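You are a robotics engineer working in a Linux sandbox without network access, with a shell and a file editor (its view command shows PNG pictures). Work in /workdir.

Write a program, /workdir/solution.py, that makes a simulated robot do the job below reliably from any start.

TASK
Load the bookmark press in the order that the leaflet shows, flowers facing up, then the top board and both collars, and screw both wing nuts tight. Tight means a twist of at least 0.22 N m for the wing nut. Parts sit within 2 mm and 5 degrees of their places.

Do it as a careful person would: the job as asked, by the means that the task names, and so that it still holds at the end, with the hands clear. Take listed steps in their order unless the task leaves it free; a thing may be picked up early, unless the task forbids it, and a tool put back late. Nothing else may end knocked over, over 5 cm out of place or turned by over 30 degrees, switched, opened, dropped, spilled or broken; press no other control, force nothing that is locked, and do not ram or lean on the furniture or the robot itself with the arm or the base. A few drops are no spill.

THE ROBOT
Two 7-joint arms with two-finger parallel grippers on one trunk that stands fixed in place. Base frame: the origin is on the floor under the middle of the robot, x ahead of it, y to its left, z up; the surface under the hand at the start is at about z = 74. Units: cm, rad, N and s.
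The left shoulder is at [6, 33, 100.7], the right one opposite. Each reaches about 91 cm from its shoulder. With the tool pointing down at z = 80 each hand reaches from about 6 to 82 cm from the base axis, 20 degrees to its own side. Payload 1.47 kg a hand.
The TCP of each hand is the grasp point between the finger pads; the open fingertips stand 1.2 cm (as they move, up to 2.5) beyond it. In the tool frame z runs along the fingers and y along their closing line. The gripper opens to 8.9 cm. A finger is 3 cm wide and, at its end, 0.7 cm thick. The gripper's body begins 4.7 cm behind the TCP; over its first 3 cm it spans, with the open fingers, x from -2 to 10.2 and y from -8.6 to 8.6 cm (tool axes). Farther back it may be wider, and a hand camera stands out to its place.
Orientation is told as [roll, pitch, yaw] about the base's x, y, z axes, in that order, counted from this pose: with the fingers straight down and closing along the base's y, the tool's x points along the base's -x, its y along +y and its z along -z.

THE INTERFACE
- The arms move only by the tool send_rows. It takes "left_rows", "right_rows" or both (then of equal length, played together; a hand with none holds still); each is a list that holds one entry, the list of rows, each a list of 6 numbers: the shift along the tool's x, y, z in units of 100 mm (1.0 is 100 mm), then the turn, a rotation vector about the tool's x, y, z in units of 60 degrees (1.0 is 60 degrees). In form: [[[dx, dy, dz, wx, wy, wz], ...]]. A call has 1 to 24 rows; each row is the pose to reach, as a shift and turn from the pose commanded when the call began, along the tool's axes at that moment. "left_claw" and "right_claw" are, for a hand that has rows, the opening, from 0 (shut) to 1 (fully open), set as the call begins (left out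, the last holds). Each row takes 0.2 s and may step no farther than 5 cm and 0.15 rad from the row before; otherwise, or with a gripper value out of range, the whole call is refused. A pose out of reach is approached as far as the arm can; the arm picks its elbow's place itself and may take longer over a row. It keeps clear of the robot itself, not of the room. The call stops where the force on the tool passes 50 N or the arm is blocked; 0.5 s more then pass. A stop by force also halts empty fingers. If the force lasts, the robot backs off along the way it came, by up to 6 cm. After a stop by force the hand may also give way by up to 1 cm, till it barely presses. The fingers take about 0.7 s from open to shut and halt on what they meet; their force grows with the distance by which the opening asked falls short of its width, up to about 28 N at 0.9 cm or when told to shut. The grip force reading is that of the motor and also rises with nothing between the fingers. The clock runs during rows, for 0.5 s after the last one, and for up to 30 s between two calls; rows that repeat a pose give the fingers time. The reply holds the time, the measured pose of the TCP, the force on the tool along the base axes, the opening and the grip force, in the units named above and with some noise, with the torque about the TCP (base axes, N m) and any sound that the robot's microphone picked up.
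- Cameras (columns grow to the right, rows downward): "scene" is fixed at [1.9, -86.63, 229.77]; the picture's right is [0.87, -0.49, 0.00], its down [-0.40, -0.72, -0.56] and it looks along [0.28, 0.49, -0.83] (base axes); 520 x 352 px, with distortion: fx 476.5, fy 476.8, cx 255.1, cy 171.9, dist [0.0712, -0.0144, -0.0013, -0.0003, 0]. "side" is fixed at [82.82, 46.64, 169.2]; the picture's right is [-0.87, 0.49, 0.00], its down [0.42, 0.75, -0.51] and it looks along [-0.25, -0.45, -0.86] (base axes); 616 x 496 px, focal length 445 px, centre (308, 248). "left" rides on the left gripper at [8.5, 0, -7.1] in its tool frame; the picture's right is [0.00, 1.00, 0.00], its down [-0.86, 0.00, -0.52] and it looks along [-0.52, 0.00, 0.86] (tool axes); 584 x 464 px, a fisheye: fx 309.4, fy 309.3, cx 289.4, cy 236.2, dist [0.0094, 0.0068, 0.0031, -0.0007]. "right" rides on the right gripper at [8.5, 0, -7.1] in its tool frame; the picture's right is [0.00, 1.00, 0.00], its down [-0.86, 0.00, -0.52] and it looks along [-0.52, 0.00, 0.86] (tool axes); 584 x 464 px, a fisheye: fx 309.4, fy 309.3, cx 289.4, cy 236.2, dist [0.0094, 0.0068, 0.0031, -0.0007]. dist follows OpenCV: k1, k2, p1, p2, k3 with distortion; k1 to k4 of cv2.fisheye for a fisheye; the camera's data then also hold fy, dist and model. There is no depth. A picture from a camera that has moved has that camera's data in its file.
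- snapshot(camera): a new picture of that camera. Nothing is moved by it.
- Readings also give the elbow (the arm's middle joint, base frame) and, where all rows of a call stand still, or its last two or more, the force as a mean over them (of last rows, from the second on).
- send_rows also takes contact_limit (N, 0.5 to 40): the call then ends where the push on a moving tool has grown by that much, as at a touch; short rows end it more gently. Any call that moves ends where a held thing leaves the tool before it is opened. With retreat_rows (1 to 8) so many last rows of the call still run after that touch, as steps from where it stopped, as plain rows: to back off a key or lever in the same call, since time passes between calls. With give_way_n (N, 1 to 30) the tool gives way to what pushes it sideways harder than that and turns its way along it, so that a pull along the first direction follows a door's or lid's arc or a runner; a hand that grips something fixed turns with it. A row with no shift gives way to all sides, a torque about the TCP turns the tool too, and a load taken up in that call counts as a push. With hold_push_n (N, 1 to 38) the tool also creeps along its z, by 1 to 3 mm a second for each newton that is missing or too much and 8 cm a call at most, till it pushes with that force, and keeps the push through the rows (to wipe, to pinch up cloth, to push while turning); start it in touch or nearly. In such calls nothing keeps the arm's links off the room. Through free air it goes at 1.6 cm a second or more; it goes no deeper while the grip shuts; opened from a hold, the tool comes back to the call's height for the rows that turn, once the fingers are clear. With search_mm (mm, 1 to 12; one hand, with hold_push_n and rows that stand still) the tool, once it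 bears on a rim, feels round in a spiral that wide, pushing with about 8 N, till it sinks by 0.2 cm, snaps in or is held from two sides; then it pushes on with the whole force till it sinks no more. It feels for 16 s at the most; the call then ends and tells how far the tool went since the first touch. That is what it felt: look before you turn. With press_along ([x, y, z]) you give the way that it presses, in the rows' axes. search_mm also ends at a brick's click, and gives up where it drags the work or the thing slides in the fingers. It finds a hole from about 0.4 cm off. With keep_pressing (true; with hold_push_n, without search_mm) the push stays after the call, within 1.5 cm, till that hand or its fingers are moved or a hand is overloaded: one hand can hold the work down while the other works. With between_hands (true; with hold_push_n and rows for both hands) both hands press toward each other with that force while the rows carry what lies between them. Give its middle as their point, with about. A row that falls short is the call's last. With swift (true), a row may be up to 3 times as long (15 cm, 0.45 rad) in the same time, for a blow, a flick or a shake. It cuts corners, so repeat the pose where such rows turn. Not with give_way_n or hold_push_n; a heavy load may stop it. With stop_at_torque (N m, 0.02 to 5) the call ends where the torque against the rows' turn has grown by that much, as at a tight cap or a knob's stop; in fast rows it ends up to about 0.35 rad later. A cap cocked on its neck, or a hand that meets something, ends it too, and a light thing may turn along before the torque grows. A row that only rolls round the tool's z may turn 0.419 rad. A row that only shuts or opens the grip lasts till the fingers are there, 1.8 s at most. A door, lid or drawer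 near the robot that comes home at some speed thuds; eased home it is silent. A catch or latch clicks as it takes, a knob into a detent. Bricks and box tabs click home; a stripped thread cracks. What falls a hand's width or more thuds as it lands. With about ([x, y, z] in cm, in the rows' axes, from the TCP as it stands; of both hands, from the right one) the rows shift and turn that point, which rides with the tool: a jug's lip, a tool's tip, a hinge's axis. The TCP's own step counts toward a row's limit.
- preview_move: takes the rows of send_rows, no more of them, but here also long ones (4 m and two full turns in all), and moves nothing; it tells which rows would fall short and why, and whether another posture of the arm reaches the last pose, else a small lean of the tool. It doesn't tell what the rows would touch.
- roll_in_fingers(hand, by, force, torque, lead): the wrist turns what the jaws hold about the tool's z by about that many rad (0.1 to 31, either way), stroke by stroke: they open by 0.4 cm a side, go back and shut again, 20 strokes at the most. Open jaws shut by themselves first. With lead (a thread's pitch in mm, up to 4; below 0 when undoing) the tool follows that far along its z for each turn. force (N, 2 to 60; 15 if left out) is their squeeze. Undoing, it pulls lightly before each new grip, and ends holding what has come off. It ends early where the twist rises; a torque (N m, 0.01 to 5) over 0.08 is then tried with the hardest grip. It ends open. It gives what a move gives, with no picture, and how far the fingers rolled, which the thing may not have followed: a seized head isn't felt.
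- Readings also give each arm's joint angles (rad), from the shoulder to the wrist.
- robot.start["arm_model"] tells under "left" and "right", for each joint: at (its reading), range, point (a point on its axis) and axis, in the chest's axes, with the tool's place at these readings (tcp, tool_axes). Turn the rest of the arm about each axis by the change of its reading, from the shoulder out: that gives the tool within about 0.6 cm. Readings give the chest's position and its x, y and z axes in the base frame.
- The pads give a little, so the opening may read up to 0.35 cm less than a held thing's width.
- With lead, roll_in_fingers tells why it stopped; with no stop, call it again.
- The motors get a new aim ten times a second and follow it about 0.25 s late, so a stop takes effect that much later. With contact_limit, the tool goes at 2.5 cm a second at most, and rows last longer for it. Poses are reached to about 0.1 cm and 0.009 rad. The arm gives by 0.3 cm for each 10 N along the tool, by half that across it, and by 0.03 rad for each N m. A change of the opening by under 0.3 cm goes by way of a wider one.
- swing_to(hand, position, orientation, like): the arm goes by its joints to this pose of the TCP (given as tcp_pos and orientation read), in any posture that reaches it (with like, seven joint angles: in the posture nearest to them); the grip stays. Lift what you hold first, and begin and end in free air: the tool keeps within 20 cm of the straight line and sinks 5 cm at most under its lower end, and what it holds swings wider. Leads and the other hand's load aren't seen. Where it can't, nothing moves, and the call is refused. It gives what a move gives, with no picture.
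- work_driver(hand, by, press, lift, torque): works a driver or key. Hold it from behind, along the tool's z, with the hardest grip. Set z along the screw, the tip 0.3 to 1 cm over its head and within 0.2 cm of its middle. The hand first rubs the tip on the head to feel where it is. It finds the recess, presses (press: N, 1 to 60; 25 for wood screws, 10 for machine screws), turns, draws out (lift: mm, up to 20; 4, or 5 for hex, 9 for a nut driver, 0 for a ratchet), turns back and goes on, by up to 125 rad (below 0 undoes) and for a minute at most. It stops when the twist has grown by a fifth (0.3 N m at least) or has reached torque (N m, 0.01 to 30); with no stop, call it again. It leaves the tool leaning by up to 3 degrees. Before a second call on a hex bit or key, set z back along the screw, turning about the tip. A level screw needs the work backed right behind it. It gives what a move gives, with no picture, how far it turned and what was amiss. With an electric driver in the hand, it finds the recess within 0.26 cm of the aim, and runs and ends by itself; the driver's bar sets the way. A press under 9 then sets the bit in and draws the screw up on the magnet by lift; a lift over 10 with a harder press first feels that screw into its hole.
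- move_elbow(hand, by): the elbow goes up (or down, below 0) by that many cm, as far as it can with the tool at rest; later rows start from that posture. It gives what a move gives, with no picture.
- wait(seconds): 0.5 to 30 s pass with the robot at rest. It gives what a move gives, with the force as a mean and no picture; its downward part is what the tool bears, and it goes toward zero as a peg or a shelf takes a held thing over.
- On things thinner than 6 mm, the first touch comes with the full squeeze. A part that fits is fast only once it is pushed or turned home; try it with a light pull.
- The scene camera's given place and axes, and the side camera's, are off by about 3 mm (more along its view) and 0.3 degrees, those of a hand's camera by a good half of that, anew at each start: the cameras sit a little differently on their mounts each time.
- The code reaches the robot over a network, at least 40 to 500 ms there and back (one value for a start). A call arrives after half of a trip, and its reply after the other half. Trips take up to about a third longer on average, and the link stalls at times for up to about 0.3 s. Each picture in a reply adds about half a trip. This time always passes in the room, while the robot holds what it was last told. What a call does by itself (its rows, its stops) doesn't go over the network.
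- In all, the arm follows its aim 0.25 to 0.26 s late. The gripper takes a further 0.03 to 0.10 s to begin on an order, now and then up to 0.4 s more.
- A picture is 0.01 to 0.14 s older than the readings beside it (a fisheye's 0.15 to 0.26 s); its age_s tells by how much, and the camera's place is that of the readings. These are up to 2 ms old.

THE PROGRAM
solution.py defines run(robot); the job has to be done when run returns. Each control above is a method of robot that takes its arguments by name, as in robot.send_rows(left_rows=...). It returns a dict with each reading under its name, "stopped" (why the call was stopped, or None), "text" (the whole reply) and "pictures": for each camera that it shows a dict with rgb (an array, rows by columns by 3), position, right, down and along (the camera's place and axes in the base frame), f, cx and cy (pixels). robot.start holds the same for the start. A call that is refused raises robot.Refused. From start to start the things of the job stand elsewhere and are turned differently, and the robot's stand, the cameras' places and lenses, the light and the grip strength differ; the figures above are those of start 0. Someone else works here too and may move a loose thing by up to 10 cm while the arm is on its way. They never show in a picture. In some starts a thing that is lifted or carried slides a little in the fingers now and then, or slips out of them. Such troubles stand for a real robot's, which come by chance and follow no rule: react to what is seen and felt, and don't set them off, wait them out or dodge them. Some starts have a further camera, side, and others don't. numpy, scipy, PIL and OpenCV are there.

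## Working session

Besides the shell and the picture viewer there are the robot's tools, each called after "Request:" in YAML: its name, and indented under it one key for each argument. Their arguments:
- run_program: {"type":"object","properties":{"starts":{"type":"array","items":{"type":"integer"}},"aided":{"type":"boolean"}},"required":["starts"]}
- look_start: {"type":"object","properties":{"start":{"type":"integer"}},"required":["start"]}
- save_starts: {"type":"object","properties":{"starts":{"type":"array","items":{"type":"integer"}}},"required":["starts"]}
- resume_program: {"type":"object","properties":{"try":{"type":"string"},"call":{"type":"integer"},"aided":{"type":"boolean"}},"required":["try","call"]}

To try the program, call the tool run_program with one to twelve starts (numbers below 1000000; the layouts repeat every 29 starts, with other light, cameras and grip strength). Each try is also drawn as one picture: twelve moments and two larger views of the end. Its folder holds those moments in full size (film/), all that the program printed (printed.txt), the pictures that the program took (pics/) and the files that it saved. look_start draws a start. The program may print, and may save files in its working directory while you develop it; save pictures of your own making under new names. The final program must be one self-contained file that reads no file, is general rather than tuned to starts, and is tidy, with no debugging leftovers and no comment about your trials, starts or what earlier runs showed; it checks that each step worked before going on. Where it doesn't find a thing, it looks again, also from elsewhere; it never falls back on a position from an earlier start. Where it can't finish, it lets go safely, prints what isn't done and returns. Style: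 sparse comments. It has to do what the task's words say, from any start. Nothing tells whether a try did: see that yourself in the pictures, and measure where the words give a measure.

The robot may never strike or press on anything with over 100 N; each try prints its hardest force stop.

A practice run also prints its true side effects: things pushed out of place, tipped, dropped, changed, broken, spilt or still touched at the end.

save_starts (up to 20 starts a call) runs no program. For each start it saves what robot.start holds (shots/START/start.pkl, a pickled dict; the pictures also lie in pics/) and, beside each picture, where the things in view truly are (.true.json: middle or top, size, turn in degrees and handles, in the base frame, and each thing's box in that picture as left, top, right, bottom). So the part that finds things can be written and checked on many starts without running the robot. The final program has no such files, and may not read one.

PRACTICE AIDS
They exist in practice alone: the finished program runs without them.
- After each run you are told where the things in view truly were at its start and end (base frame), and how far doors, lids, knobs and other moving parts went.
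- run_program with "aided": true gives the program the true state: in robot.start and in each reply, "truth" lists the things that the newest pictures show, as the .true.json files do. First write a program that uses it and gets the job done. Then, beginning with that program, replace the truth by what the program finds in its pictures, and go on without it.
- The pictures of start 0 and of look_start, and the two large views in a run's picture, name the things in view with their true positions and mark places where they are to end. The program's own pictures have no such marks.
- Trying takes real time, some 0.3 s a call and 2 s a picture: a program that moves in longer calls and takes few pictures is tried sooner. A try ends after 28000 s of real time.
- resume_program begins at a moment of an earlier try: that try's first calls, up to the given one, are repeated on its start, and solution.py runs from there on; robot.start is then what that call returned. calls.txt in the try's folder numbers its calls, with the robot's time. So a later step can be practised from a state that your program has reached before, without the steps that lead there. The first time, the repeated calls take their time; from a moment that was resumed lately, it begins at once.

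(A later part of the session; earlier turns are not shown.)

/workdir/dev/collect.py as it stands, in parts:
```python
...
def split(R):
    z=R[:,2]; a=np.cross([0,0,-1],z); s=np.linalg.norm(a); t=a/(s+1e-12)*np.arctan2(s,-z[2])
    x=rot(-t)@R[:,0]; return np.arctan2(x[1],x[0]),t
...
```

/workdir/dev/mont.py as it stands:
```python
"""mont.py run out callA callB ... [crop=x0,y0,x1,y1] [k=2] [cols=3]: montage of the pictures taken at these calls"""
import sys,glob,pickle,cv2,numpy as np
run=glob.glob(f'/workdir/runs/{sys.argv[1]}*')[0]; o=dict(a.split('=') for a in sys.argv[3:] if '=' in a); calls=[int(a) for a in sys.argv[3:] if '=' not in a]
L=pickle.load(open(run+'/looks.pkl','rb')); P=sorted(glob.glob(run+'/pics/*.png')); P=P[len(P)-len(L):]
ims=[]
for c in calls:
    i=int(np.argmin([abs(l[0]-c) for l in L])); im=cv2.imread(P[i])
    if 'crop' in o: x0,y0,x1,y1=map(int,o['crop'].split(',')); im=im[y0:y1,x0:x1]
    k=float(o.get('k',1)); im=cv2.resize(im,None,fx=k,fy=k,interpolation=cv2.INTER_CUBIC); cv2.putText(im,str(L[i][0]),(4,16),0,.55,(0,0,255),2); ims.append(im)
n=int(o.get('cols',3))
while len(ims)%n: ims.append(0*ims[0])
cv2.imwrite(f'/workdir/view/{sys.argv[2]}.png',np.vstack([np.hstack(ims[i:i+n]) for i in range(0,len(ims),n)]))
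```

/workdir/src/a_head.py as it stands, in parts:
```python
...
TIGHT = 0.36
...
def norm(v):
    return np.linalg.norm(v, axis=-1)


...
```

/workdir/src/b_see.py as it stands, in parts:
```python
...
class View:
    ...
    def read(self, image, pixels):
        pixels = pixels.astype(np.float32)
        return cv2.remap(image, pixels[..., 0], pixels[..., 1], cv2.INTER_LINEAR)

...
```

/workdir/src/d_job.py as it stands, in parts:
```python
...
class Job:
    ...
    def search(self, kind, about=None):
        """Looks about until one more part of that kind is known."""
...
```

View /workdir/view/a.png

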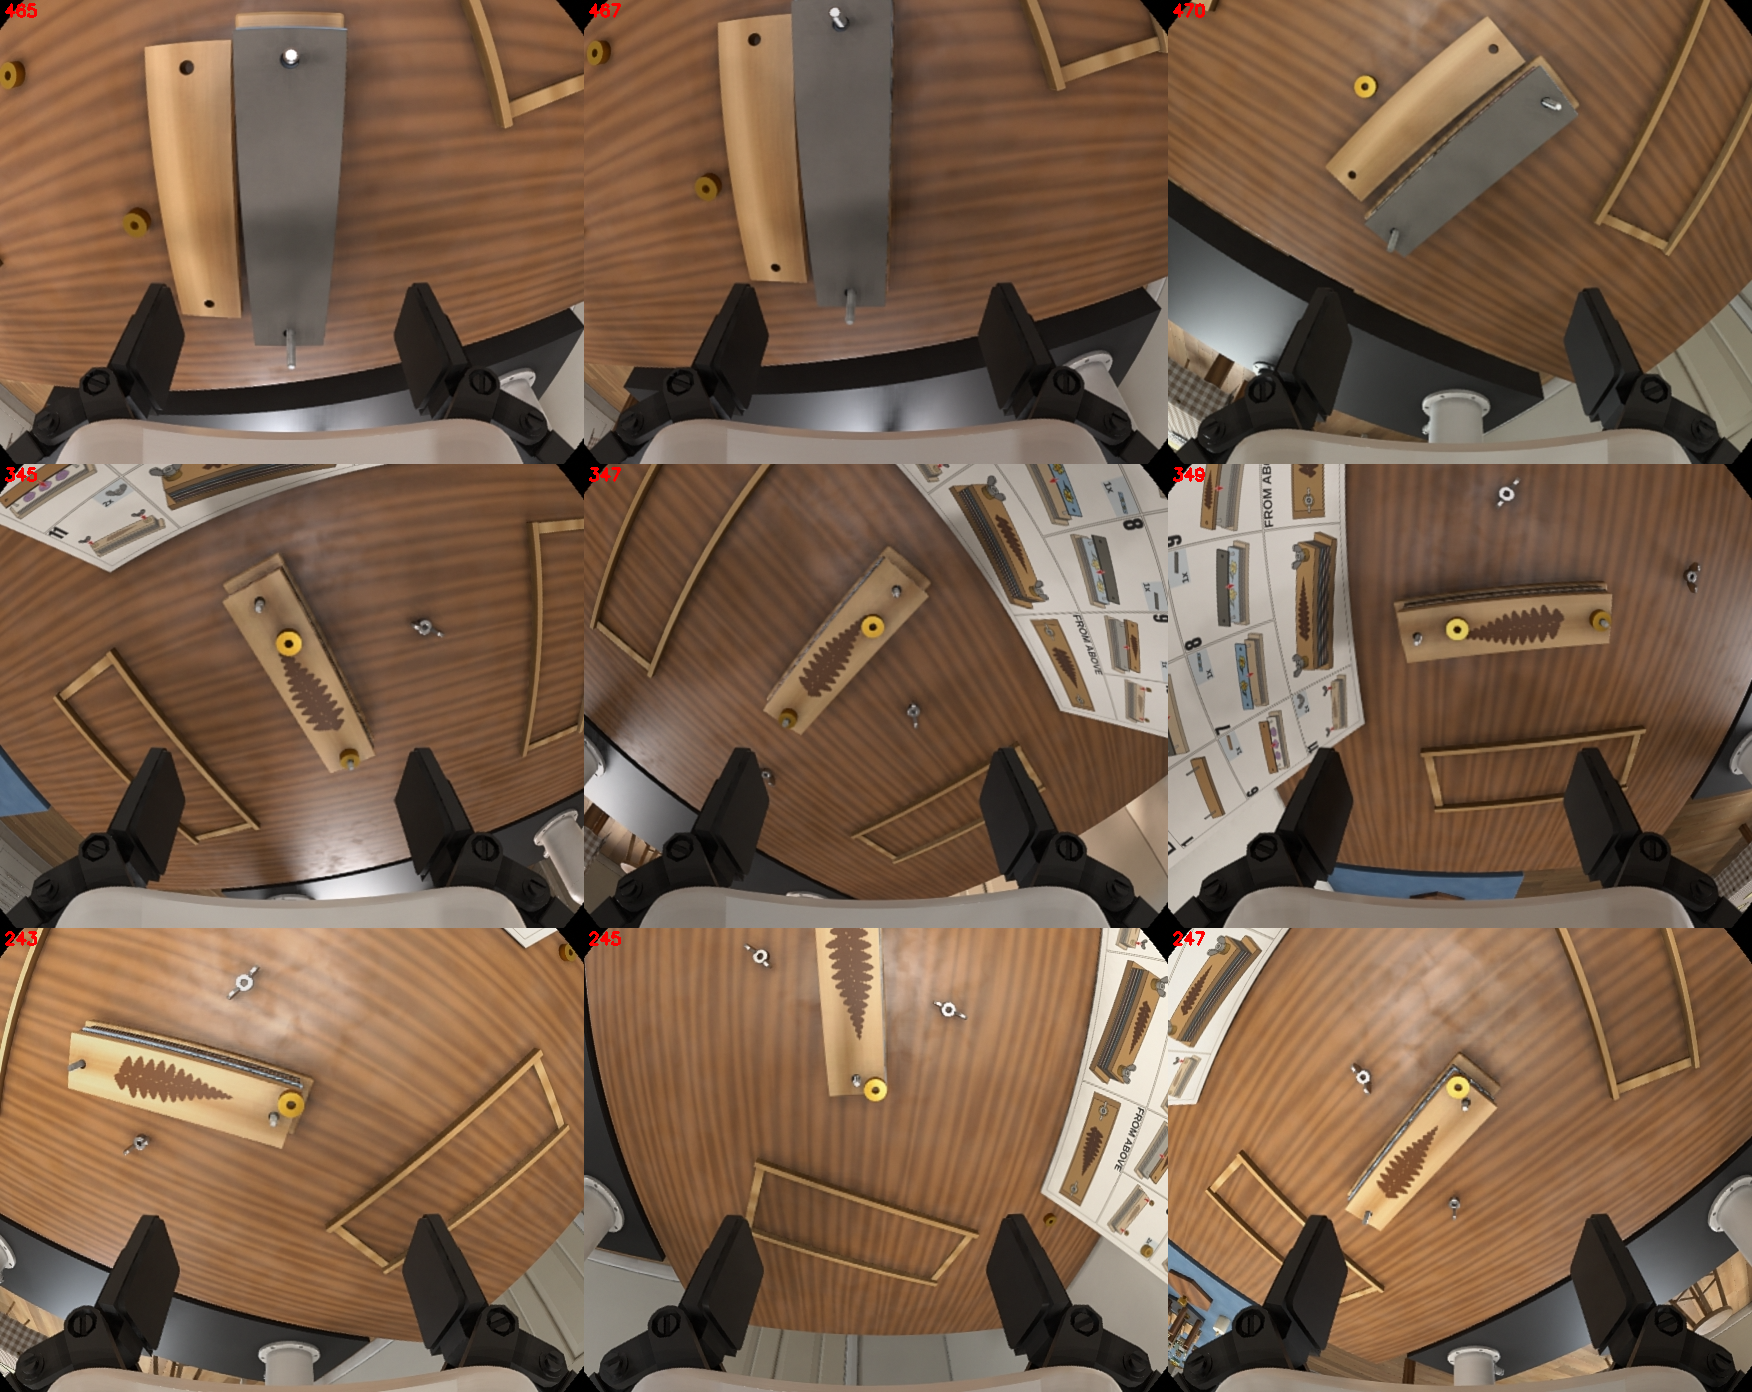

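```bash
cd /workdir && for r in runs/01[3-6]_start*; do awk -v r=$r '/INJECT/{inj=NR} /^\[[0-9]+\] drag /{dr=NR} /LOST/{ if (NR-inj>6 && NR-dr>12) {print r, $0; print "     ", substr(p3,1,150); print "     ", substr(p2,1,150); print "     ", substr(p1,1,150)} } {p3=p2;p2=p1;p1=$0}' $r/log.txt; done | grep -v start123 | head -90; grep -h -E "slid|slip" runs/01[3-6]*/printed.txt | head
```

```text
runs/013_start0 [174] LOST collar [88.288 27.147 74.   ]
      [172] fetch collar [88.288 27.147 74.   ] left False cost 3.200 skew 0.000 [-0.738  0.198  2.983]
      [173]  mv l 16 [87.69 27.32 81.85] err [ 0.14 -0.02 -0.13] op 8.87 F [ 0.2  0.5 -0.5] Tz 0.00 {left_claw:1.000}  
      [174] seen collar NOT
runs/013_start0 [178] LOST collar [88.339 27.121 74.   ]
      [176] fetch collar [88.339 27.121 74.   ] left False cost 3.200 skew 0.000 [-0.738  0.198  2.983]
      [177]  mv l 8 [87.62 27.22 81.94] err [ 0.02 -0.1  -0.04] op 8.87 F [-0.2 -0.1  0.8] Tz 0.00 {left_claw:1.000}  
      [178] seen collar NOT
runs/013_start8 [166] LOST felt [45.95   4.501 83.762]
      [163]  mv l 4 [63.92 21.95 79.72] err [0.07 0.16 0.09] op 5.18 F [ 0.3 -0.1 -1.2] Tz 0.02   
      [164] held felt q 1.000 [0.019 0.1   2.009] rv [ 0.    -0.    -0.001] {0:1.000 2:1.000 4:1.000}
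      [165]  mv l 18 [45.7   4.26 85.92] err [10.24  9.64  1.71] op 0.01 F [-0.2 -2.   1. ] Tz 0.00  stopped in row 12 (left hand): the held thing left the 
runs/014_start42 [142] LOST felt [61.165  1.076 83.554]
      [139]  mv l 9 [71.68 24.08 79.54] err [ 0.04  0.   -0.05] op 5.20 F [-0.4 -0.1  0.2] Tz 0.02 sag 0.03 J7 -1.28  
      [140] held felt q 1.000 [ 0.144 -0.     1.966] rv [-0.    -0.005 -0.002] {0:1.000 2:1.000 4:1.000 5:1.000}
      [141]  mv l 24 [60.81  0.71 85.55] err [1.38 3.17 1.38] op 0.00 F [-1.6 -2.1  0.2] Tz 0.01 sag 0.19 J7 0.59  stopped in row 17 (left hand): the held t
runs/014_start42 [157] LOST felt [61.972  3.906 75.445]
      [155]  mv l 8 [66.2  12.17 86.28] err [ 0.06  0.05 -0.05] op 8.92 F [-0.4  0.4  0. ] Tz 0.01 sag 0.14 J7 1.10 {left_claw:1.000} 
      [157]  mv l 8 [67.93  7.6  82.41] err [0.04 0.17 0.08] op 8.92 F [ 0.3 -0.1 -0.4] Tz -0.01 sag 0.15 J7 1.15 {left_claw:1.000} 
      [157] seen felt [62.032  3.957 75.558] [0.059 0.05  0.112] dyaw 0.008 tilt 0.640 {0:0.852 2:1.000 3:1.000 5:1.000}
runs/015_start51 [220] LOST board [90.299 45.333 74.148]
      [218]  mv l 8 [84.58 44.91 86.12] err [ 0.11 -0.1   0.06] op 8.88 F [ 0.4  0.8 -0.1] Tz -0.02 sag 0.33 J7 1.65 {left_claw:1.000} 
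      [220]  mv l 8 [89.56 44.67 82.18] err [ 0.1  -0.05  0.12] op 8.88 F [0.1 0.6 0.5] Tz 0.00 sag 0.11 J7 1.51 {left_claw:1.000} 
      [220] seen board [90.379 45.362 73.999] [ 0.08   0.029 -0.148] dyaw 0.061 tilt 0.000 {0:0.167 2:0.000 3:0.000 5:0.000}
runs/015_start69 [164] LOST board [72.158 21.892 75.202]
      [162]  mv l 8 [67.18 21.8  86.63] err [ 0.02 -0.08 -0.01] op 8.87 F [-0.2  0.4  0.5] Tz -0.03 sag 0.03 J7 -1.35 {left_claw:1.000} 
      [164]  mv l 8 [72.15 21.87 82.65] err [-0.01 -0.02  0.01] op 8.87 F [-0.1 -0.2 -0.7] Tz 0.01 sag 0.07 J7 -1.36 {left_claw:1.000} 
      [164] seen board [72.468 21.871 75.37 ] [ 0.31  -0.021  0.168] dyaw -0.016 tilt 0.034 {0:0.938 1:0.143 2:0.938 3:0.000 4:0.000 5:0.167}
runs/015_start71 [154] LOST board [86.677 31.695 74.351]
      [152]  mv l 8 [81.25 31.7  86.14] err [0.05 0.07 0.04] op 8.87 F [-0.5 -0.9 -0.1] Tz 0.01 sag 0.40 J7 1.61 {left_claw:1.000} 
      [154]  mv l 8 [86.15 31.01 82.04] err [-0.01  0.01 -0.06] op 8.87 F [0.6 0.2 0.2] Tz -0.01 sag 0.35 J7 1.52 {left_claw:1.000} 
      [154] seen board [86.728 31.717 74.402] [0.051 0.022 0.051] dyaw -0.001 tilt 0.023 {0:1.000 2:1.000 3:1.000 5:1.000}
runs/015_start71 [165] LOST board [86.774 31.76  74.379]
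      [163]  mv l 8 [81.65 32.47 86.05] err [ 0.06  0.02 -0.05] op 8.87 F [-0.6 -0.4  0. ] Tz -0.01 sag 0.25 J7 1.28 {left_claw:1.000} 
      [165]  mv l 8 [86.69 31.81 81.96] err [ 0.14 -0.   -0.14] op 8.87 F [-0.7 -0.4 -0.2] Tz 0.01 sag 0.19 J7 1.22 {left_claw:1.000} 
      [165] seen board [86.714 31.727 74.443] [-0.06  -0.033  0.063] dyaw 0.000 tilt 0.030 {0:1.000 2:1.000 3:1.000 5:1.000}
runs/015_start71 [176] LOST board [86.745 31.751 74.368]
      [174]  mv l 8 [81.67 32.4  86.02] err [ 0.08 -0.03 -0.08] op 8.87 F [-0.4  0.   0.2] Tz 0.02 sag 0.22 J7 1.28 {left_claw:1.000} 
      [176]  mv l 8 [86.5 31.9 82.1] err [-0.05  0.11  0.  ] op 8.87 F [-0.1  0.6 -0.4] Tz 0.01 sag 0.14 J7 1.22 {left_claw:1.000} 
      [176] seen board [86.719 31.735 74.46 ] [-0.026 -0.015  0.092] dyaw -0.001 tilt 0.026 {0:1.000 2:1.000 3:1.000 5:1.000}
runs/015_start71 [187] LOST board [86.757 31.749 74.376]
      [185]  mv l 8 [81.59 32.48 86.23] err [0.01 0.05 0.13] op 8.87 F [-0.3 -0.1  0.2] Tz 0.02 sag 0.21 J7 1.28 {left_claw:1.000} 
      [187]  mv l 8 [86.69 31.85 82.16] err [0.15 0.06 0.06] op 8.87 F [ 0.6 -0.7  0.5] Tz 0.03 sag 0.11 J7 1.22 {left_claw:1.000} 
      [187] seen board [86.757 31.782 74.395] [-0.001  0.033  0.019] dyaw -0.001 tilt 0.028 {0:0.871 2:1.000 3:1.000 5:0.917}
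runs/015_start71 [198] LOST board [86.753 31.741 74.379]
      [196]  mv l 8 [81.6  32.4  86.08] err [ 0.01  0.   -0.01] op 8.87 F [0.7 1.7 0.7] Tz 0.03 sag 0.22 J7 1.30 {left_claw:1.000} 
      [198]  mv l 8 [86.53 31.7  82.06] err [-0.02 -0.06 -0.03] op 8.87 F [ 0.1  0.7 -0.1] Tz 0.01 sag 0.13 J7 1.24 {left_claw:1.000} 
      [198] seen board [86.727 31.74  74.443] [-0.026 -0.001  0.064] dyaw -0.001 tilt 0.029 {0:1.000 2:1.000 3:1.000 5:1.000}
runs/015_start71 [209] LOST board [86.735 31.752 74.367]
      [207]  mv l 8 [81.6  32.52 86.12] err [0.02 0.09 0.04] op 8.87 F [-1.1 -0.5 -0.1] Tz -0.04 sag 0.16 J7 1.30 {left_claw:1.000} 
      [209]  mv l 8 [86.6  31.91 82.03] err [ 0.06  0.12 -0.05] op 8.87 F [-0.6  0.5  1.3] Tz -0.02 sag 0.12 J7 1.24 {left_claw:1.000} 
      [209] seen board [86.716 31.734 74.457] [-0.019 -0.017  0.09 ] dyaw -0.001 tilt 0.031 {0:0.969 2:1.000 3:1.000 5:1.000}
runs/015_start71 [220] LOST board [86.758 31.757 74.375]
      [218]  mv l 8 [81.67 32.4  86.08] err [ 0.08 -0.04 -0.01] op 8.87 F [-0.1 -0.3  0.1] Tz 0.00 sag 0.18 J7 1.29 {left_claw:1.000} 
      [220]  mv l 8 [86.45 31.76 81.91] err [-0.1  -0.05 -0.18] op 8.87 F [ 0.2  0.1 -1.1] Tz 0.00 sag 0.14 J7 1.23 {left_claw:1.000} 
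      [220] seen board [86.729 31.765 74.4  ] [-0.029  0.008  0.025] dyaw -0.001 tilt 0.030 {0:0.871 2:1.000 3:1.000 5:0.917}
runs/015_start71 [231] LOST board [86.741 31.762 74.379]
      [229]  mv l 8 [81.69 32.41 86.08] err [ 0.11 -0.03 -0.01] op 8.87 F [0.6 0.2 0.5] Tz 0.03 sag 0.16 J7 1.30 {left_claw:1.000} 
      [231]  mv l 8 [86.49 31.86 82.16] err [-0.05  0.05  0.07] op 8.87 F [-0.2  0.6  0.3] Tz 0.02 sag 0.07 J7 1.24 {left_claw:1.000} 
      [231] seen board [86.732 31.749 74.414] [-0.009 -0.012  0.036] dyaw 0.000 tilt 0.029 {0:0.967 2:1.000 3:1.000 5:1.000}
runs/016_start106 [150] LOST pink [47.087  9.059 73.996]
      [148]  mv r 8 [47.    4.12 85.31] err [0.03 0.05 0.06] op 8.88 F [0.3 0.2 0. ] Tz -0.01 sag 0.15 J7 0.84 {right_claw:1.000} 
      [150]  mv r 8 [47.21  9.15 81.21] err [ 0.12  0.08 -0.04] op 8.88 F [ 0.2  0.7 -1.2] Tz -0.02 sag 0.20 J7 0.93 {right_claw:1.000} 
      [150] seen pink [47.282  8.948 73.994] [ 0.195 -0.111 -0.002] dyaw -0.012 tilt 0.000 {0:0.000 1:0.714 2:0.250 3:0.714 4:0.000 5:0.000}
runs/016_start106 [405] LOST board [75.48  39.893 75.067]
      [403]  mv l 8 [70.63 40.51 86.32] err [ 0.12 -0.19 -0.13] op 8.86 F [-0.6  0.  -0.1] Tz 0.02 sag 0.09 J7 1.21 {left_claw:1.000} 
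      [405]  mv l 8 [75.53 39.94 82.56] err [ 0.07 -0.09  0.11] op 8.86 F [ 0.  -0.4  0. ] Tz 0.01 sag 0.12 J7 1.25 {left_claw:1.000} 
      [405] seen board [75.368 40.034 75.73 ] [-0.112  0.141  0.663] dyaw -0.028 tilt 0.115 {0:0.219 1:0.714 2:0.000 3:0.000 4:0.250 5:0.000}
      [258]  mv l 8 [75.34 17.77 86.08] err [-0.06 -0.09  0.01] op 8.85 F [ 0.2 -0.1  0. ] Tz 0.01 sag 0.13 J7 -1.07 {left_claw:1.000} 
      [260]  mv l 8 [80.29 18.59 82.05] err [-0.05 -0.02 -0.02] op 8.85 F [ 0.4 -0.3  0.3] Tz -0.03 sag 0.14 J7 -1.13 {left_claw:1.000} 
      [260] seen board [80.566 18.671 74.915] [-0.213 -0.007 -0.274] dyaw -0.001 tilt 0.166 {0:0.875 1:1.000 2:0.969 3:0.500 4:0.167 5:0.500}
      [289]  mv l 8 [75.05 16.87 86.11] err [ 0.03  0.02 -0.03] op 8.89 F [-0.6  0.4 -0.2] Tz 0.01 sag 0.14 J7 -1.26 {left_claw:1.000} 
      [291]  mv l 8 [79.9  17.87 82.15] err [-0.02  0.03  0.01] op 8.89 F [ 0.3  0.4 -0.6] Tz 0.00 sag 0.17 J7 -1.26 {left_claw:1.000} 
      [291] seen board [79.935 17.966 74.927] [-0.126  0.025  0.113] dyaw -0.001 tilt 0.204 {0:0.688 1:0.714 2:0.933 4:0.250 5:0.417}
      [300]  mv l 8 [75.07 16.86 86.14] err [-0.02  0.03 -0.01] op 8.89 F [-0.5  0.1 -0.1] Tz -0.02 sag 0.11 J7 -1.26 {left_claw:1.000} 
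      [302]  mv l 8 [79.96 17.85 82.16] err [-0.02  0.03  0.01] op 8.89 F [ 1.   0.7 -0.3] Tz 0.01 sag 0.08 J7 -1.26 {left_claw:1.000} 
      [302] seen board [79.935 17.95  74.891] [-0.131  0.025  0.071] dyaw -0.000 tilt 0.208 {0:0.688 1:1.000 2:1.000 4:0.417 5:0.417}
runs/016_start128 [268] LOST collar [ 56.018 -14.283  74.   ]
      [265]  mv l 16 [ 27.06  46.19 101.67] err [ 0.06  0.19 -0.33] op 8.88 F [ 0.3  0.6 -1.2] Tz -0.02 sag 0.46 J7 0.35 {left_claw:1.000} 
      [266]  mv r 24 [ 56.06 -14.34  82.09] err [0.04 0.06 0.01] op 8.87 F [ 0.1 -0.2 -0.4] Tz -0.04 sag 0.42 J7 -2.13 {right_claw:1.000} 
      [267]  mv r 1 [ 56.04 -14.33  82.11] err [0.02 0.07 0.03] op 8.87 F [0.5 0.2 0.5] Tz 0.02 sag 0.42 J7 -2.13 {right_claw:1.000} 
runs/016_start128 [297] LOST collar [ 56.011 -14.313  74.   ]
      [294] elbow 0.257 [ 0.114 -0.087 -0.178] time_s: 612.5left_tcp_pos: [26.94, 46.19, 101.69]left_orientation: [0.005, 0.0, -2.592]left_ft_force: [-0.9, 
      [295]  mv r 24 [ 55.97 -14.38  82.12] err [-0.04  0.04  0.04] op 8.87 F [ 1.2 -0.4  0.4] Tz 0.02 sag 0.16 J7 -2.01 {right_claw:1.000} 
      [296]  mv r 1 [ 55.98 -14.37  82.14] err [-0.03  0.05  0.06] op 8.87 F [-0.8 -0.6  0.1] Tz 0.00 sag 0.16 J7 -2.01 {right_claw:1.000} 
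runs/016_start128 [324] LOST collar [ 56.021 -14.356  74.   ]
      [321]  mv l 16 [ 26.95  46.06 101.7 ] err [-0.05  0.06 -0.3 ] op 8.88 F [-0.6  0.1  0. ] Tz 0.02 sag 1.08 J7 0.79 {left_claw:1.000} 
      [322] elbow 0.190 [ 0.095 -0.151 -0.053] time_s: 670.7left_tcp_pos: [26.95, 46.07, 101.7]left_orientation: [0.009, 0.005, -2.593]left_ft_force: [-0.5,
      [323]  mv r 24 [ 56.08 -14.34  82.07] err [0.06 0.06 0.04] op 8.87 F [-0.4 -0.2  0.5] Tz -0.03 sag 0.07 J7 -1.75 {right_claw:1.000} 
runs/016_start128 [353] LOST collar [ 56.014 -14.274  74.   ]
```

```bash
cd /workdir && grep -l "held thing left\|the held t" runs/*/log.txt; p(){ echo == $1; awk -F'[][]' -v a=$2 -v b=$3 '$2>=a && $2<=b' runs/016_start$1/log.txt | cut -c1-210; }; p 92 212 230; p 90 129 137; p 88 167 172; grep -B3 -A3 LOST runs/016_start93/log.txt | cut -c1-200
```

```text
runs/009_start0/log.txt
runs/013_start0/log.txt
runs/013_start8/log.txt
runs/014_start42/log.txt
runs/016_start90/log.txt
runs/016_start92/log.txt
runs/016_start93/log.txt
== 92
[212] lid card [ 0.011 -0.     0.007] 0.008 {0:0.781 1:0.857 2:0.781 3:0.786 4:0.833 5:1.000} card
[212] tip [ 0.033 -0.003 -0.001] 0.608 1.000
[212] studs [[-0.019 -0.035 -0.   ] [-0.019 -0.031 -0.001]] {0:1.000 1:1.000}
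[212] DONE card
[212] fetch white [57.187 17.98  75.215] left True cost 0.000 skew 0.000 [-0.    -0.     1.885]
[213]  mv r 24 [ 27.23 -45.98 102.02] err [0.23 0.02 0.02] op 8.88 F [-0.2 -0.8  0.6] Tz 0.02 sag 0.89 J7 0.68 {right_claw:1.000} 
[214]  mv r 1 [ 27.15 -46.04 102.01] err [ 0.15 -0.04  0.01] op 8.88 F [-0.4  0.   0.3] Tz -0.03 sag 0.89 J7 0.68 {right_claw:1.000} 
[215]  mv l 22 [57.27 18.02 82.05] err [ 0.08  0.04 -0.05] op 8.88 F [-0.1  0.1 -0.3] Tz 0.03 sag 0.25 J7 -1.57 {left_claw:1.000} 
[216] seen white [57.196 17.971 75.192] [ 0.009 -0.01  -0.023] dyaw -0.000 tilt 0.000 {0:1.000 1:1.000 2:1.000 3:1.000 4:1.000 5:1.000}
[217]  mv l 9 [57.28 17.99 78.54] err [ 0.08  0.02 -0.04] op 6.58 F [-0.2  0.5  0.5] Tz 0.00 sag 0.28 J7 -1.60 {left_claw:0.745} 
[218]  mv l 5 [57.24 17.97 77.08] err [ 0.04 -0.    0.  ] op 6.58 F [ 0.1  0.5 -0.2] Tz 0.00 sag 0.27 J7 -1.61 {contact_limit:4.000} 
[219]  mv l 4 [57.24 17.98 77.09] err [0.04 0.01 0.01] op 5.20 F [-0.1  0.1 -0.7] Tz 0.00 sag 0.27 J7 -1.61 {left_claw:0.000} 
[220]  mv l 9 [57.23 17.98 79.62] err [0.03 0.01 0.04] op 5.20 F [ 0.7  0.2 -0.1] Tz 0.00 sag 0.26 J7 -1.59  
[221] held white q 1.000 [0.02  0.052 1.889] rv [-0.    -0.002  0.005] {0:1.000 1:1.000 2:1.000 4:1.000 5:1.000}
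[222]  mv l 18 [50.54  3.16 85.71] err [ 5.1  11.18  1.62] op 0.00 F [-2.  -3.5 -0.5] Tz -0.03 sag 0.22 J7 -0.99  stopped in row 9 (left hand): the held thing left the tool; the commanded pose is now the 
[223] LOST white [50.853  3.806 83.791]
[224]  mv l 12 [51.22  4.46 95.93] err [ 0.37  0.65 -0.07] op 8.90 F [-0.8  0.6  0.7] Tz 0.00 sag 0.20 J7 -0.14 {left_claw:1.000} 
[226]  mv l 10 [51.17  4.31 99.98] err [ 0.32  0.5  -0.02] op 8.90 F [-0.1  0.3 -0.1] Tz 0.02 sag 0.25 J7 1.04 {left_claw:1.000} 
[228]  mv l 19 [51.07  4.26 99.98] err [ 0.22  0.45 -0.02] op 8.90 F [-0.3 -0.2 -0.7] Tz -0.02 sag 0.13 J7 -1.28 {left_claw:1.000} 
[229] searched white [(array([49.318,  4.712, 74.738]), np.float64(0.0674465934643004), np.float64(1.0))]
[229] fetch white [49.318  4.712 74.738] left True cost 0.000 skew 0.000 [-0.    -0.     1.885]
[230]  mv l 11 [49.51  5.05 81.58] err [ 0.2   0.46 -0.04] op 8.90 F [0.  0.3 0. ] Tz 0.02 sag 0.23 J7 -1.00 {left_claw:1.000} 
== 90
[129] searched blue [(array([36.711,  7.743, 73.999]), np.float64(6.17758958508862e-05), np.float64(1.0))]
[129] fetch blue [36.711  7.743 73.999] left True cost 0.760 skew 0.000 [-0.    -0.     2.265]
[130]  mv l 17 [36.72  7.73 81.31] err [ 0.01 -0.01  0.05] op 8.90 F [-0.1  0.6 -0.3] Tz 0.01 sag 0.01 J7 0.25 {left_claw:1.000} 
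[131] seen blue [36.732  7.737 74.006] [ 0.022 -0.005  0.007] dyaw -0.000 tilt 0.001 {0:1.000 1:1.000 2:1.000 3:1.000 4:1.000 5:1.000}
[132]  mv l 9 [36.7   7.74 77.72] err [-0.03  0.   -0.05] op 6.60 F [ 0.6  0.2 -0.4] Tz -0.03 sag 0.02 J7 0.23 {left_claw:0.745} 
[133]  mv l 5 [36.67  7.73 76.26] err [-0.06 -0.01 -0.01] op 6.60 F [-0.2 -0.8  0.2] Tz 0.00 sag 0.02 J7 0.23 {contact_limit:4.000} 
[134]  mv l 4 [36.66  7.73 76.28] err [-0.07 -0.01  0.01] op 5.23 F [ 0.  -1.1 -0.3] Tz 0.00 sag 0.02 J7 0.23 {left_claw:0.000} 
[135]  mv l 9 [36.69  7.83 77.92] err [-0.04  0.09 -0.85] op 0.01 F [ 0.9 -0.2 -0.6] Tz 0.00 sag 0.02 J7 0.23  stopped in row 4 (left hand): the held thing left the tool; the commanded pose is now the 
[136] LOST blue [36.763  7.796 75.646]
[137]  mv l 12 [36.89  7.78 96.03] err [ 0.13 -0.02  0.03] op 8.82 F [-0.7 -0.6  0.4] Tz -0.02 sag 0.02 J7 0.02 {left_claw:1.000} 
== 88
[167] searched blue [(array([ 48.669, -11.834,  74.896]), np.float64(0.08137211552772582), np.float64(0.9861111111111112))]
[167] fetch blue [ 48.669 -11.834  74.896] right True cost 0.300 skew 0.000 [0.026 0.    2.023]
[168]  mv r 20 [ 48.67 -11.67  81.96] err [-0.03 -0.02  0.05] op 8.88 F [ 0.6 -0.3  0.2] Tz -0.02 sag 0.03 J7 -0.73 {right_claw:1.000} 
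[170]  mv r 8 [44.12 -9.67 85.88] err [-0.   -0.03 -0.03] op 8.88 F [ 0.3 -0.1  0. ] Tz -0.01 sag 0.00 J7 -0.62 {right_claw:1.000} 
[172]  mv r 8 [ 48.75 -11.7   82.  ] err [ 0.05 -0.05  0.09] op 8.88 F [-0.1  0.4  0.3] Tz -0.03 sag 0.03 J7 -0.73 {right_claw:1.000} 
[172] seen blue [ 48.503 -11.818  75.327] [-0.167  0.016  0.432] dyaw -0.018 tilt 0.210 {0:0.000 1:0.000 2:0.125 3:0.000 4:0.000 5:0.250}
[172] LOST blue [ 48.669 -11.834  74.896]
[62]  mv r 9 [ 54.6  -24.74  79.58] err [ 0.05 -0.01 -0.02] op 5.19 F [ 1.1 -0.3  0.5] Tz 0.02 sag 0.23 J7 1.73  
[63] held pink q 1.000 [-0.047 -0.073  1.85 ] rv [-0.    -0.002  0.   ] {0:1.000 1:1.000 2:1.000 4:1.000}
[64]  mv r 24 [ 50.14 -15.88  85.87] err [ 12.15 -24.84   1.82] op 0.00 F [-0.2  2.  -0.2] Tz 0.02 sag 0.17 J7 1.36  stopped in row 8 (right hand): the held thing left the tool; the commanded pose is 
[65] LOST pink [ 50.357 -16.121  84.05 ]
[66]  mv r 15 [ 50.5  -16.38  96.02] err [ 0.14 -0.26  0.02] op 8.87 F [-0.9  0.4  0.8] Tz 0.00 sag 0.02 J7 0.03 {right_claw:1.000} 
[68]  mv r 10 [ 50.45 -16.22 100.  ] err [ 0.09 -0.1   0.  ] op 8.87 F [-0.5  0.1  0.2] Tz 0.01 sag 0.01 J7 -1.20 {right_claw:1.000} 
[70]  mv r 19 [ 50.49 -16.32 100.09] err [ 0.13 -0.2   0.09] op 8.87 F [-0.5  0.3  0.9] Tz -0.03 sag 0.01 J7 1.20 {right_claw:1.000} 
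--
[80]  mv r 9 [ 51.76 -16.27  79.89] err [ 0.09 -0.15 -0.04] op 5.21 F [-0.1 -0.3  0.4] Tz 0.01 sag 0.27 J7 1.83  
[81] held pink q 1.000 [-0.386 -0.076  2.413] rv [ 0.001 -0.099 -0.004] {0:1.000 1:1.000 2:1.000 4:1.000}
[82]  mv r 24 [43.05  0.59 86.11] err [ 4.97 -8.42  1.47] op 0.01 F [ 0.1  0.1 -0.7] Tz 0.01 sag 0.33 J7 1.06  stopped in row 13 (right hand): the held thing left the tool; the commanded pose is now t
[83] LOST pink [42.938  0.544 83.672]
[84]  mv r 18 [ 26.63 -46.   102.08] err [-0.37  0.    0.08] op 8.88 F [-0.2  0.5 -0.2] Tz 0.00 sag 0.04 J7 -0.04 {right_claw:1.000} 
[85]  mv l 17 [43.15  0.54 96.  ] err [ 0.21 -0.    0.  ] op 8.90 F [-0.9  0.9 -0.3] Tz 0.02 sag 0.02 J7 0.01 {left_claw:1.000} 
[87]  mv l 10 [43.11  0.53 99.94] err [ 0.17 -0.01 -0.06] op 8.90 F [ 0.1  1.  -0.2] Tz -0.01 sag 0.02 J7 1.21 {left_claw:1.000} 
--
[221]  mv l 8 [82.49 42.92 78.07] err [0.06 0.05 0.99] op 2.04 F [-1.1  0.5  0.7] Tz 0.00 sag 0.62 J7 -0.27 {contact_limit:2} stopped in row 6 (left hand): the force on the tool changed by as much as 
[222]  mv l 23 [80.   43.84 78.09] err [ 0.34 -0.18  0.03] op 2.04 F [ 1.8 -0.7  4.9] Tz 0.01 sag 0.56 J7 -0.36 {hold_push_n:5 press_along:[-0.34289780745545134, -1.1503997859949083e-16, 0.93937271284
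[223]  mv l 11 [79.79 43.92 82.52] err [ 0.13 -0.1  -0.34] op 2.04 F [-0.3  0.5  0.4] Tz -0.05 sag 0.54 J7 -0.33  
[223] LOST board [79.123 43.951 74.   ]
[224]  mv l 10 [75.06 43.23 95.95] err [ 0.09 -0.1  -0.05] op 8.86 F [-1.1  0.   0.1] Tz -0.03 sag 0.46 J7 -0.19 {left_claw:1.000} 
[226]  mv l 7 [ 75.5   41.91 100.07] err [-0.04  0.15  0.07] op 8.86 F [-0.1  0.4  0.4] Tz 0.03 sag 0.49 J7 -0.14 {left_claw:1.000} 
[228]  mv l 7 [75.03 44.9  99.96] err [-0.03 -0.1  -0.04] op 8.86 F [ 0.9  0.  -0.6] Tz 0.00 sag 0.45 J7 -0.19 {left_claw:1.000} 
--
[432]  mv l 15 [ 26.91  45.93 102.08] err [-0.09 -0.07  0.08] op 8.88 F [1.  0.2 0.4] Tz 0.00 sag 0.36 J7 0.28 {left_claw:1.000} 
[433] elbow 0.520 [-0.434  0.179  0.143] time_s: 862.5left_tcp_pos: [26.91, 45.94, 102.06]left_orientation: [0.0, -0.001, -2.587]left_ft_force: [-0.5, 0.7, -0.5]left_wrist_torque: [-0.01, 0.04, -0.02]
[434]  mv r 21 [71.86 -3.75 82.18] err [ 0.13 -0.27  0.32] op 8.88 F [-0.4  0.3  0.7] Tz -0.01 sag 0.59 J7 0.87 {right_claw:1.000} 
[435] LOST nut [71.735 -3.485 74.   ]
[436]  mv r 14 [67.84 -5.33 96.12] err [-0.06 -0.12  0.12] op 8.88 F [-0.3  0.4 -0.1] Tz 0.02 sag 0.38 J7 -0.17 {right_claw:1.000} 
[437] searched nut [(array([66.693, -0.721, 74.   ]), np.float64(3.2807883590194385e-05), np.float32(0.8947185))]
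[437] fetch nut [66.693 -0.721 74.   ] right True cost 0.000 skew 0.000 [-0.    -0.     2.727]
--
[443] small nut [-0.092  0.     2.88 ] [-0.151 -0.033  2.88 ] {0:1.000 1:1.000 2:0.286 3:1.000} True
[444]  mv r 9 [66.77 -0.74 79.28] err [ 0.07 -0.05  0.03] op 1.47 F [-0.3  0.3  0.3] Tz -0.04 sag 0.56 J7 0.82  
[445]  mv r 17 [51.08  4.45 83.06] err [10.31 -3.09 -2.34] op 0.00 F [-0.7  0.6  0.7] Tz -0.02 sag 0.32 J7 0.17  stopped in row 8 (right hand): the held thing left the tool; the commanded pose is now 
[446] LOST nut [51.175  4.125 80.129]
[447]  mv r 20 [ 26.74 -46.08 102.05] err [-0.26 -0.08  0.05] op 8.87 F [-0.4 -0.4  0. ] Tz 0.00 sag 0.91 J7 0.70 {right_claw:1.000} 
[448]  mv l 17 [51.4   4.28 96.12] err [0.22 0.15 0.12] op 8.88 F [ 0.2 -1.2 -0.4] Tz 0.01 sag 0.03 J7 0.03 {left_claw:1.000} 
[449] searched nut [(array([61.627,  0.868, 73.999]), np.float64(3.3458791407490435e-05), np.float32(0.5938963)), (array([42.466, 17.054, 74.   ]), np.float64(1.0988371282668244e-05), np.float32(0.578
```

```bash
cd /workdir && p(){ echo == $1; awk -F'[][]' -v a=$2 -v b=$3 '$2>=a && $2<=b' runs/$1/log.txt | cut -c1-230; }; p 016_start93 445 463; grep -B4 -A3 "the held t" runs/009_start0/log.txt runs/013_start0/log.txt | cut -c1-230;  python dev/mont.py 016_start93 a 443 449 451 cols=3; ls runs
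```

```text
== 016_start93
[445]  mv r 17 [51.08  4.45 83.06] err [10.31 -3.09 -2.34] op 0.00 F [-0.7  0.6  0.7] Tz -0.02 sag 0.32 J7 0.17  stopped in row 8 (right hand): the held thing left the tool; the commanded pose is now the
[446] LOST nut [51.175  4.125 80.129]
[447]  mv r 20 [ 26.74 -46.08 102.05] err [-0.26 -0.08  0.05] op 8.87 F [-0.4 -0.4  0. ] Tz 0.00 sag 0.91 J7 0.70 {right_claw:1.000} 
[448]  mv l 17 [51.4   4.28 96.12] err [0.22 0.15 0.12] op 8.88 F [ 0.2 -1.2 -0.4] Tz 0.01 sag 0.03 J7 0.03 {left_claw:1.000} 
[449] searched nut [(array([61.627,  0.868, 73.999]), np.float64(3.3458791407490435e-05), np.float32(0.5938963)), (array([42.466, 17.054, 74.   ]), np.float64(1.0988371282668244e-05), np.float32(0.578212))]
[449] fetch nut [61.627  0.868 73.999] left True cost 0.000 skew 0.000 [-0.    -0.     2.727]
[450]  mv l 10 [61.72  0.99 81.89] err [0.09 0.12 0.16] op 8.88 F [ 0.  -0.6  0.1] Tz -0.02 sag 0.08 J7 0.14 {left_claw:1.000} 
[452]  mv l 8 [61.76  0.94 80.06] err [0.17 0.09 0.03] op 3.44 F [0.  0.3 0.5] Tz 0.01 sag 0.05 J7 0.15 {left_claw:0.384} 
[453]  mv l 10 [61.75  0.97 76.7 ] err [ 0.16  0.12 -0.03] op 3.44 F [0.4 0.5 0. ] Tz -0.03 sag 0.06 J7 0.15 {contact_limit:4.000} 
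[454]  mv l 4 [61.75  0.97 76.7 ] err [ 0.15  0.11 -0.03] op 1.47 F [-0.3 -0.6 -0.1] Tz -0.04 sag 0.06 J7 0.15 {left_claw:0.000} 
[455] small nut [-0.095  0.     2.698] [-0.106 -0.003  2.698] {0:1.000 1:1.000 2:1.000 3:0.857} True
[456]  mv l 9 [61.72  0.96 79.32] err [0.12 0.1  0.09] op 1.47 F [ 0.2  0.2 -0.7] Tz -0.01 sag 0.06 J7 0.15  
[457]  mv l 16 [39.01 16.5  85.45] err [ 0.07 -0.08  0.05] op 1.47 F [ 0.3 -0.1 -0.6] Tz 0.03 sag 0.02 J7 -0.02  
[458] small nut [-0.106 -0.003  2.698] [-0.074  0.011  2.698] {0:1.000 1:0.833 2:1.000 3:1.000} True
[458] tip [ 0.024 -0.028 -0.001] 0.557 1.000
[459]  mv l 20 [45.75 13.27 84.47] err [ 0.04 -0.02 -0.03] op 1.47 F [ 0.5 -0.4  0.1] Tz -0.01 sag 0.01 J7 1.58  
[460] small nut [-0.09   0.004  2.698] [-0.06   0.056  2.697] {0:0.800 1:1.000 2:1.000 3:0.929} True
[461]  mv l 5 [45.7  13.26 83.77] err [ 0.02 -0.03  0.27] op 1.47 F [-0.2  0.6  0.7] Tz 0.00 sag 0.01 J7 1.59 {contact_limit:3} stopped in row 5 (left hand): the force on the tool changed by as much as was asked; the c
[462] touch nut [ 0.019 -0.027 -0.227]
[463]  mv l 23 [45.61 13.08 83.72] err [-0.07 -0.2  -0.04] op 1.47 F [-4.  -1.4  3.8] Tz 0.03 sag 0.04 J7 -1.53 {hold_push_n:4 stop_at_torque:0.150} 
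[463] nut sunk [-0.071 -0.207 -0.277]
runs/009_start0/log.txt-[6] touch [-0.108  0.009 -0.018] [ 0.321  0.466  0.26   1.815 -0.148  0.881  1.667]
runs/009_start0/log.txt-[8]  mv l 11 [53.98  3.45 83.73] err [ 0.04  0.03 -0.31] op 0.00 F [0.  1.  6.2] Tz 0.00 {hold_push_n:4 stop_at_torque:0.150 left_claw:0.000}  
runs/009_start0/log.txt-[8] turned [-0.125  0.098 -0.328] -1.244 ght_ft_force: [0.9, 0.1, 0.0]right_wrist_torque: [-0.01, 0.01, 0.0]right_opening: 8.87right_grip_force: 0.2right_joint angles: [-0.262, -0.836, -0.185, 2.461, -0.136
runs/009_start0/log.txt-[10]  mv l 11 [53.96  3.48 83.55] err [-0.02  0.03 -0.18] op 5.00 F [-0.2  0.9 -0.2] Tz -0.01 {left_claw:0.564}  
runs/009_start0/log.txt:[12]  mv l 11 [53.91  3.38 83.74] err [-0.05 -0.1   0.19] op 0.04 F [ 0.9 -0.2  1.5] Tz 0.01 {hold_push_n:4 stop_at_torque:0.150 left_claw:0.000} stopped in row 6 (left hand): the held thing left the tool; 
runs/009_start0/log.txt-[12] turned [-0.144 -0.044 -0.318] 1.340 
runs/009_start0/log.txt-[14]  mv l 11 [53.97  3.39 83.72] err [ 0.06  0.01 -0.02] op 5.00 F [-0.5 -0.4  0.6] Tz -0.01 {left_claw:0.564}  
runs/009_start0/log.txt-[16]  mv l 11 [53.96  3.43 83.74] err [-0.01  0.04  0.02] op 0.00 F [0.7 0.7 4.5] Tz -0.03 {hold_push_n:4 stop_at_torque:0.150 left_claw:0.000}  
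--
runs/013_start0/log.txt-[418]  mv l 11 [38.01 -2.85 81.74] err [ 0.07 -0.03  0.53] op 4.98 F [-2.  -0.8  5.9] Tz -0.07 {left_claw:0.564}  
runs/013_start0/log.txt-[419] nutfit [37.802 -2.756 80.477] [0.211 0.074 1.264] dyaw 0.072 zfree 80.694 {0:0.925 1:0.900 2:0.643 3:0.357}
runs/013_start0/log.txt-[419] lidyaw 15.506 [46.293 -0.375 78.302] {0:0.750 1:1.000 4:0.083}
runs/013_start0/log.txt-[420]  mv l 2 [38.01 -2.86 81.75] err [ 0.21 -0.1  -1.61] op 4.98 F [ 0.2 -0.3  5. ] Tz -0.03   
runs/013_start0/log.txt:[421]  mv l 4 [38.06 -2.96 82.  ] err [ 0.21 -0.18  0.25] op 1.92 F [0.1 2.  0.4] Tz 0.00 {left_claw:0.000} stopped in row 1 (left hand): the held thing left the tool; the commanded pose is now the measured
runs/013_start0/log.txt-[422]  mv l 5 [38.08 -3.02 82.  ] err [ 0.17 -0.19  0.  ] op 1.87 F [-6.5  7.1 25.3] Tz 0.25 {hold_push_n:25}  
runs/013_start0/log.txt-[424] TIGHT 19 tw -2.516 T [0.2  0.15 0.27] [-6.7  6.1 25.3] z 82.000 op 1.870 lid 16.546
runs/013_start0/log.txt-[425]  mv l 11 [38.14 -3.09 81.74] err [ 0.19 -0.22  0.5 ] op 5.00 F [0.7 1.1 5.9] Tz 0.00 {left_claw:0.564}  
003_start0
004_start0
005_start0
006_start30
006_start31
006_start32
006_start33
006_start34
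006_start35
006_start36
006_start37
006_start38
006_start39
006_start40
006_start41
007_start0
008_start0
009_start0
010_start0
011_start0
012_start0
013_start0
013_start17
013_start8
014_start42
014_start43
014_start44
015_start51
015_start57
015_start58
015_start60
015_start62
015_start65
015_start66
015_start68
015_start69
015_start70
015_start71
015_start75
016_start106
016_start109
016_start123
016_start125
016_start128
016_start129
016_start79
016_start84
016_start88
016_start90
016_start92
016_start93
```

View /workdir/view/a.png

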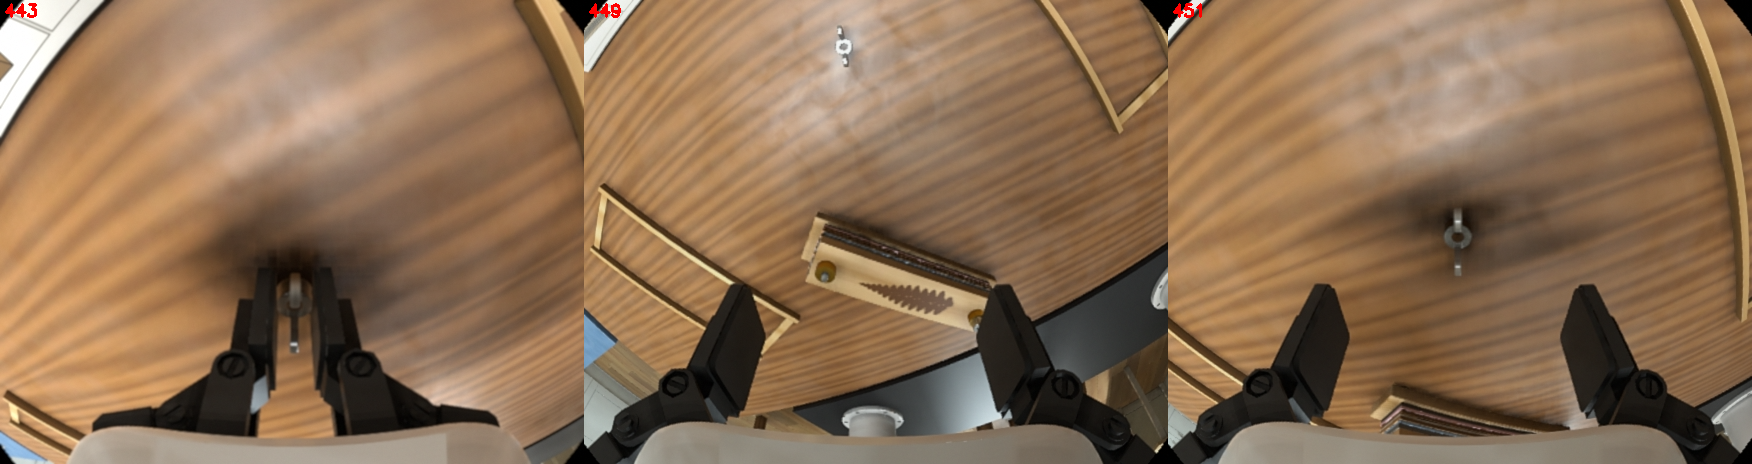

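```bash
cd /workdir && cat > /tmp/sp.py <<'E'
import re,glob,numpy as np
np.set_printoptions(precision=2,suppress=True)
num=lambda s:np.array(s.split(),float)
for f in sorted(glob.glob('runs/016*/log.txt')):
    L=open(f).read().split('\n'); prev=None; rows=[]
    for l in L:
        m=re.search(r'mv (.) \d+ \[(.*?)\] err \[(.*?)\] op (\S+) F \[(.*?)\].*sag (\S+)',l)
        if m:
            cur=(m[1],num(m[2]),num(m[3]),num(m[5]),float(m[6]))
            if '{hold_push_n:8}' in l: first=cur[3]-prev[3]; e0=prev[2]
            prev=cur
        if ' TIGHT 3 ' in l:
            s=np.array([6,33 if prev[0]=='l' else -33]); u=s-prev[1][:2]; d=np.linalg.norm(u); u/=d; R=np.array([u,[-u[1],u[0]]])
            print(f[5:17],prev[0],'d %.0f sag %.2f'%(d,prev[4]),'F8/Fz',R@first[:2]/first[2],'need',R@(-(prev[2]-e0)[:2]+0.035*prev[3][:2]))
E
python /tmp/sp.py
```

```text
016_start109 l d 65 sag 0.13 F8/Fz [ 0.44 -0.02] need [0.7  0.22]
016_start109 l d 70 sag 0.13 F8/Fz [0.49 0.13] need [ 0.56 -0.13]
016_start109 l d 62 sag 0.02 F8/Fz [ 0.67 -0.08] need [0.69 0.15]
016_start125 r d 70 sag 0.30 F8/Fz [ 0.63 -0.07] need [ 0.66 -0.18]
016_start125 l d 56 sag 0.05 F8/Fz [ 0.77 -0.03] need [0.55 0.11]
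016_start125 r d 71 sag 0.52 F8/Fz [ 0.45 -0.04] need [ 0.55 -0.31]
016_start129 r d 53 sag 0.17 F8/Fz [0.46 0.08] need [0.6 0.1]
016_start129 l d 71 sag 0.11 F8/Fz [0.86 0.12] need [0.61 0.03]
016_start129 r d 57 sag 0.11 F8/Fz [ 0.46 -0.05] need [0.8  0.25]
016_start79/ r d 59 sag 0.32 F8/Fz [ 0.54 -0.06] need [0.71 0.16]
016_start79/ r d 71 sag 0.31 F8/Fz [0.61 0.03] need [ 0.71 -0.13]
016_start79/ r d 59 sag 0.04 F8/Fz [0.42 0.18] need [ 0.74 -0.02]
016_start90/ l d 27 sag 0.22 F8/Fz [0.49 0.08] need [ 0.59 -0.05]
016_start90/ l d 45 sag 0.02 F8/Fz [0.6  0.04] need [ 0.65 -0.01]
016_start90/ l d 28 sag 0.03 F8/Fz [ 0.21 -0.11] need [ 0.7 -0. ]
016_start92/ r d 46 sag 0.04 F8/Fz [0.31 0.16] need [ 0.74 -0.06]
016_start92/ r d 49 sag 0.13 F8/Fz [ 0.37 -0.01] need [0.74 0.09]
016_start92/ r d 44 sag 0.02 F8/Fz [ 0.46 -0.01] need [ 0.65 -0.  ]
016_start93/ l d 39 sag 0.04 F8/Fz [0.23 0.17] need [0.68 0.01]
016_start93/ l d 45 sag 0.02 F8/Fz [0.62 0.04] need [0.73 0.05]
016_start93/ l d 39 sag 0.03 F8/Fz [ 0.49 -0.06] need [ 0.72 -0.01]
```

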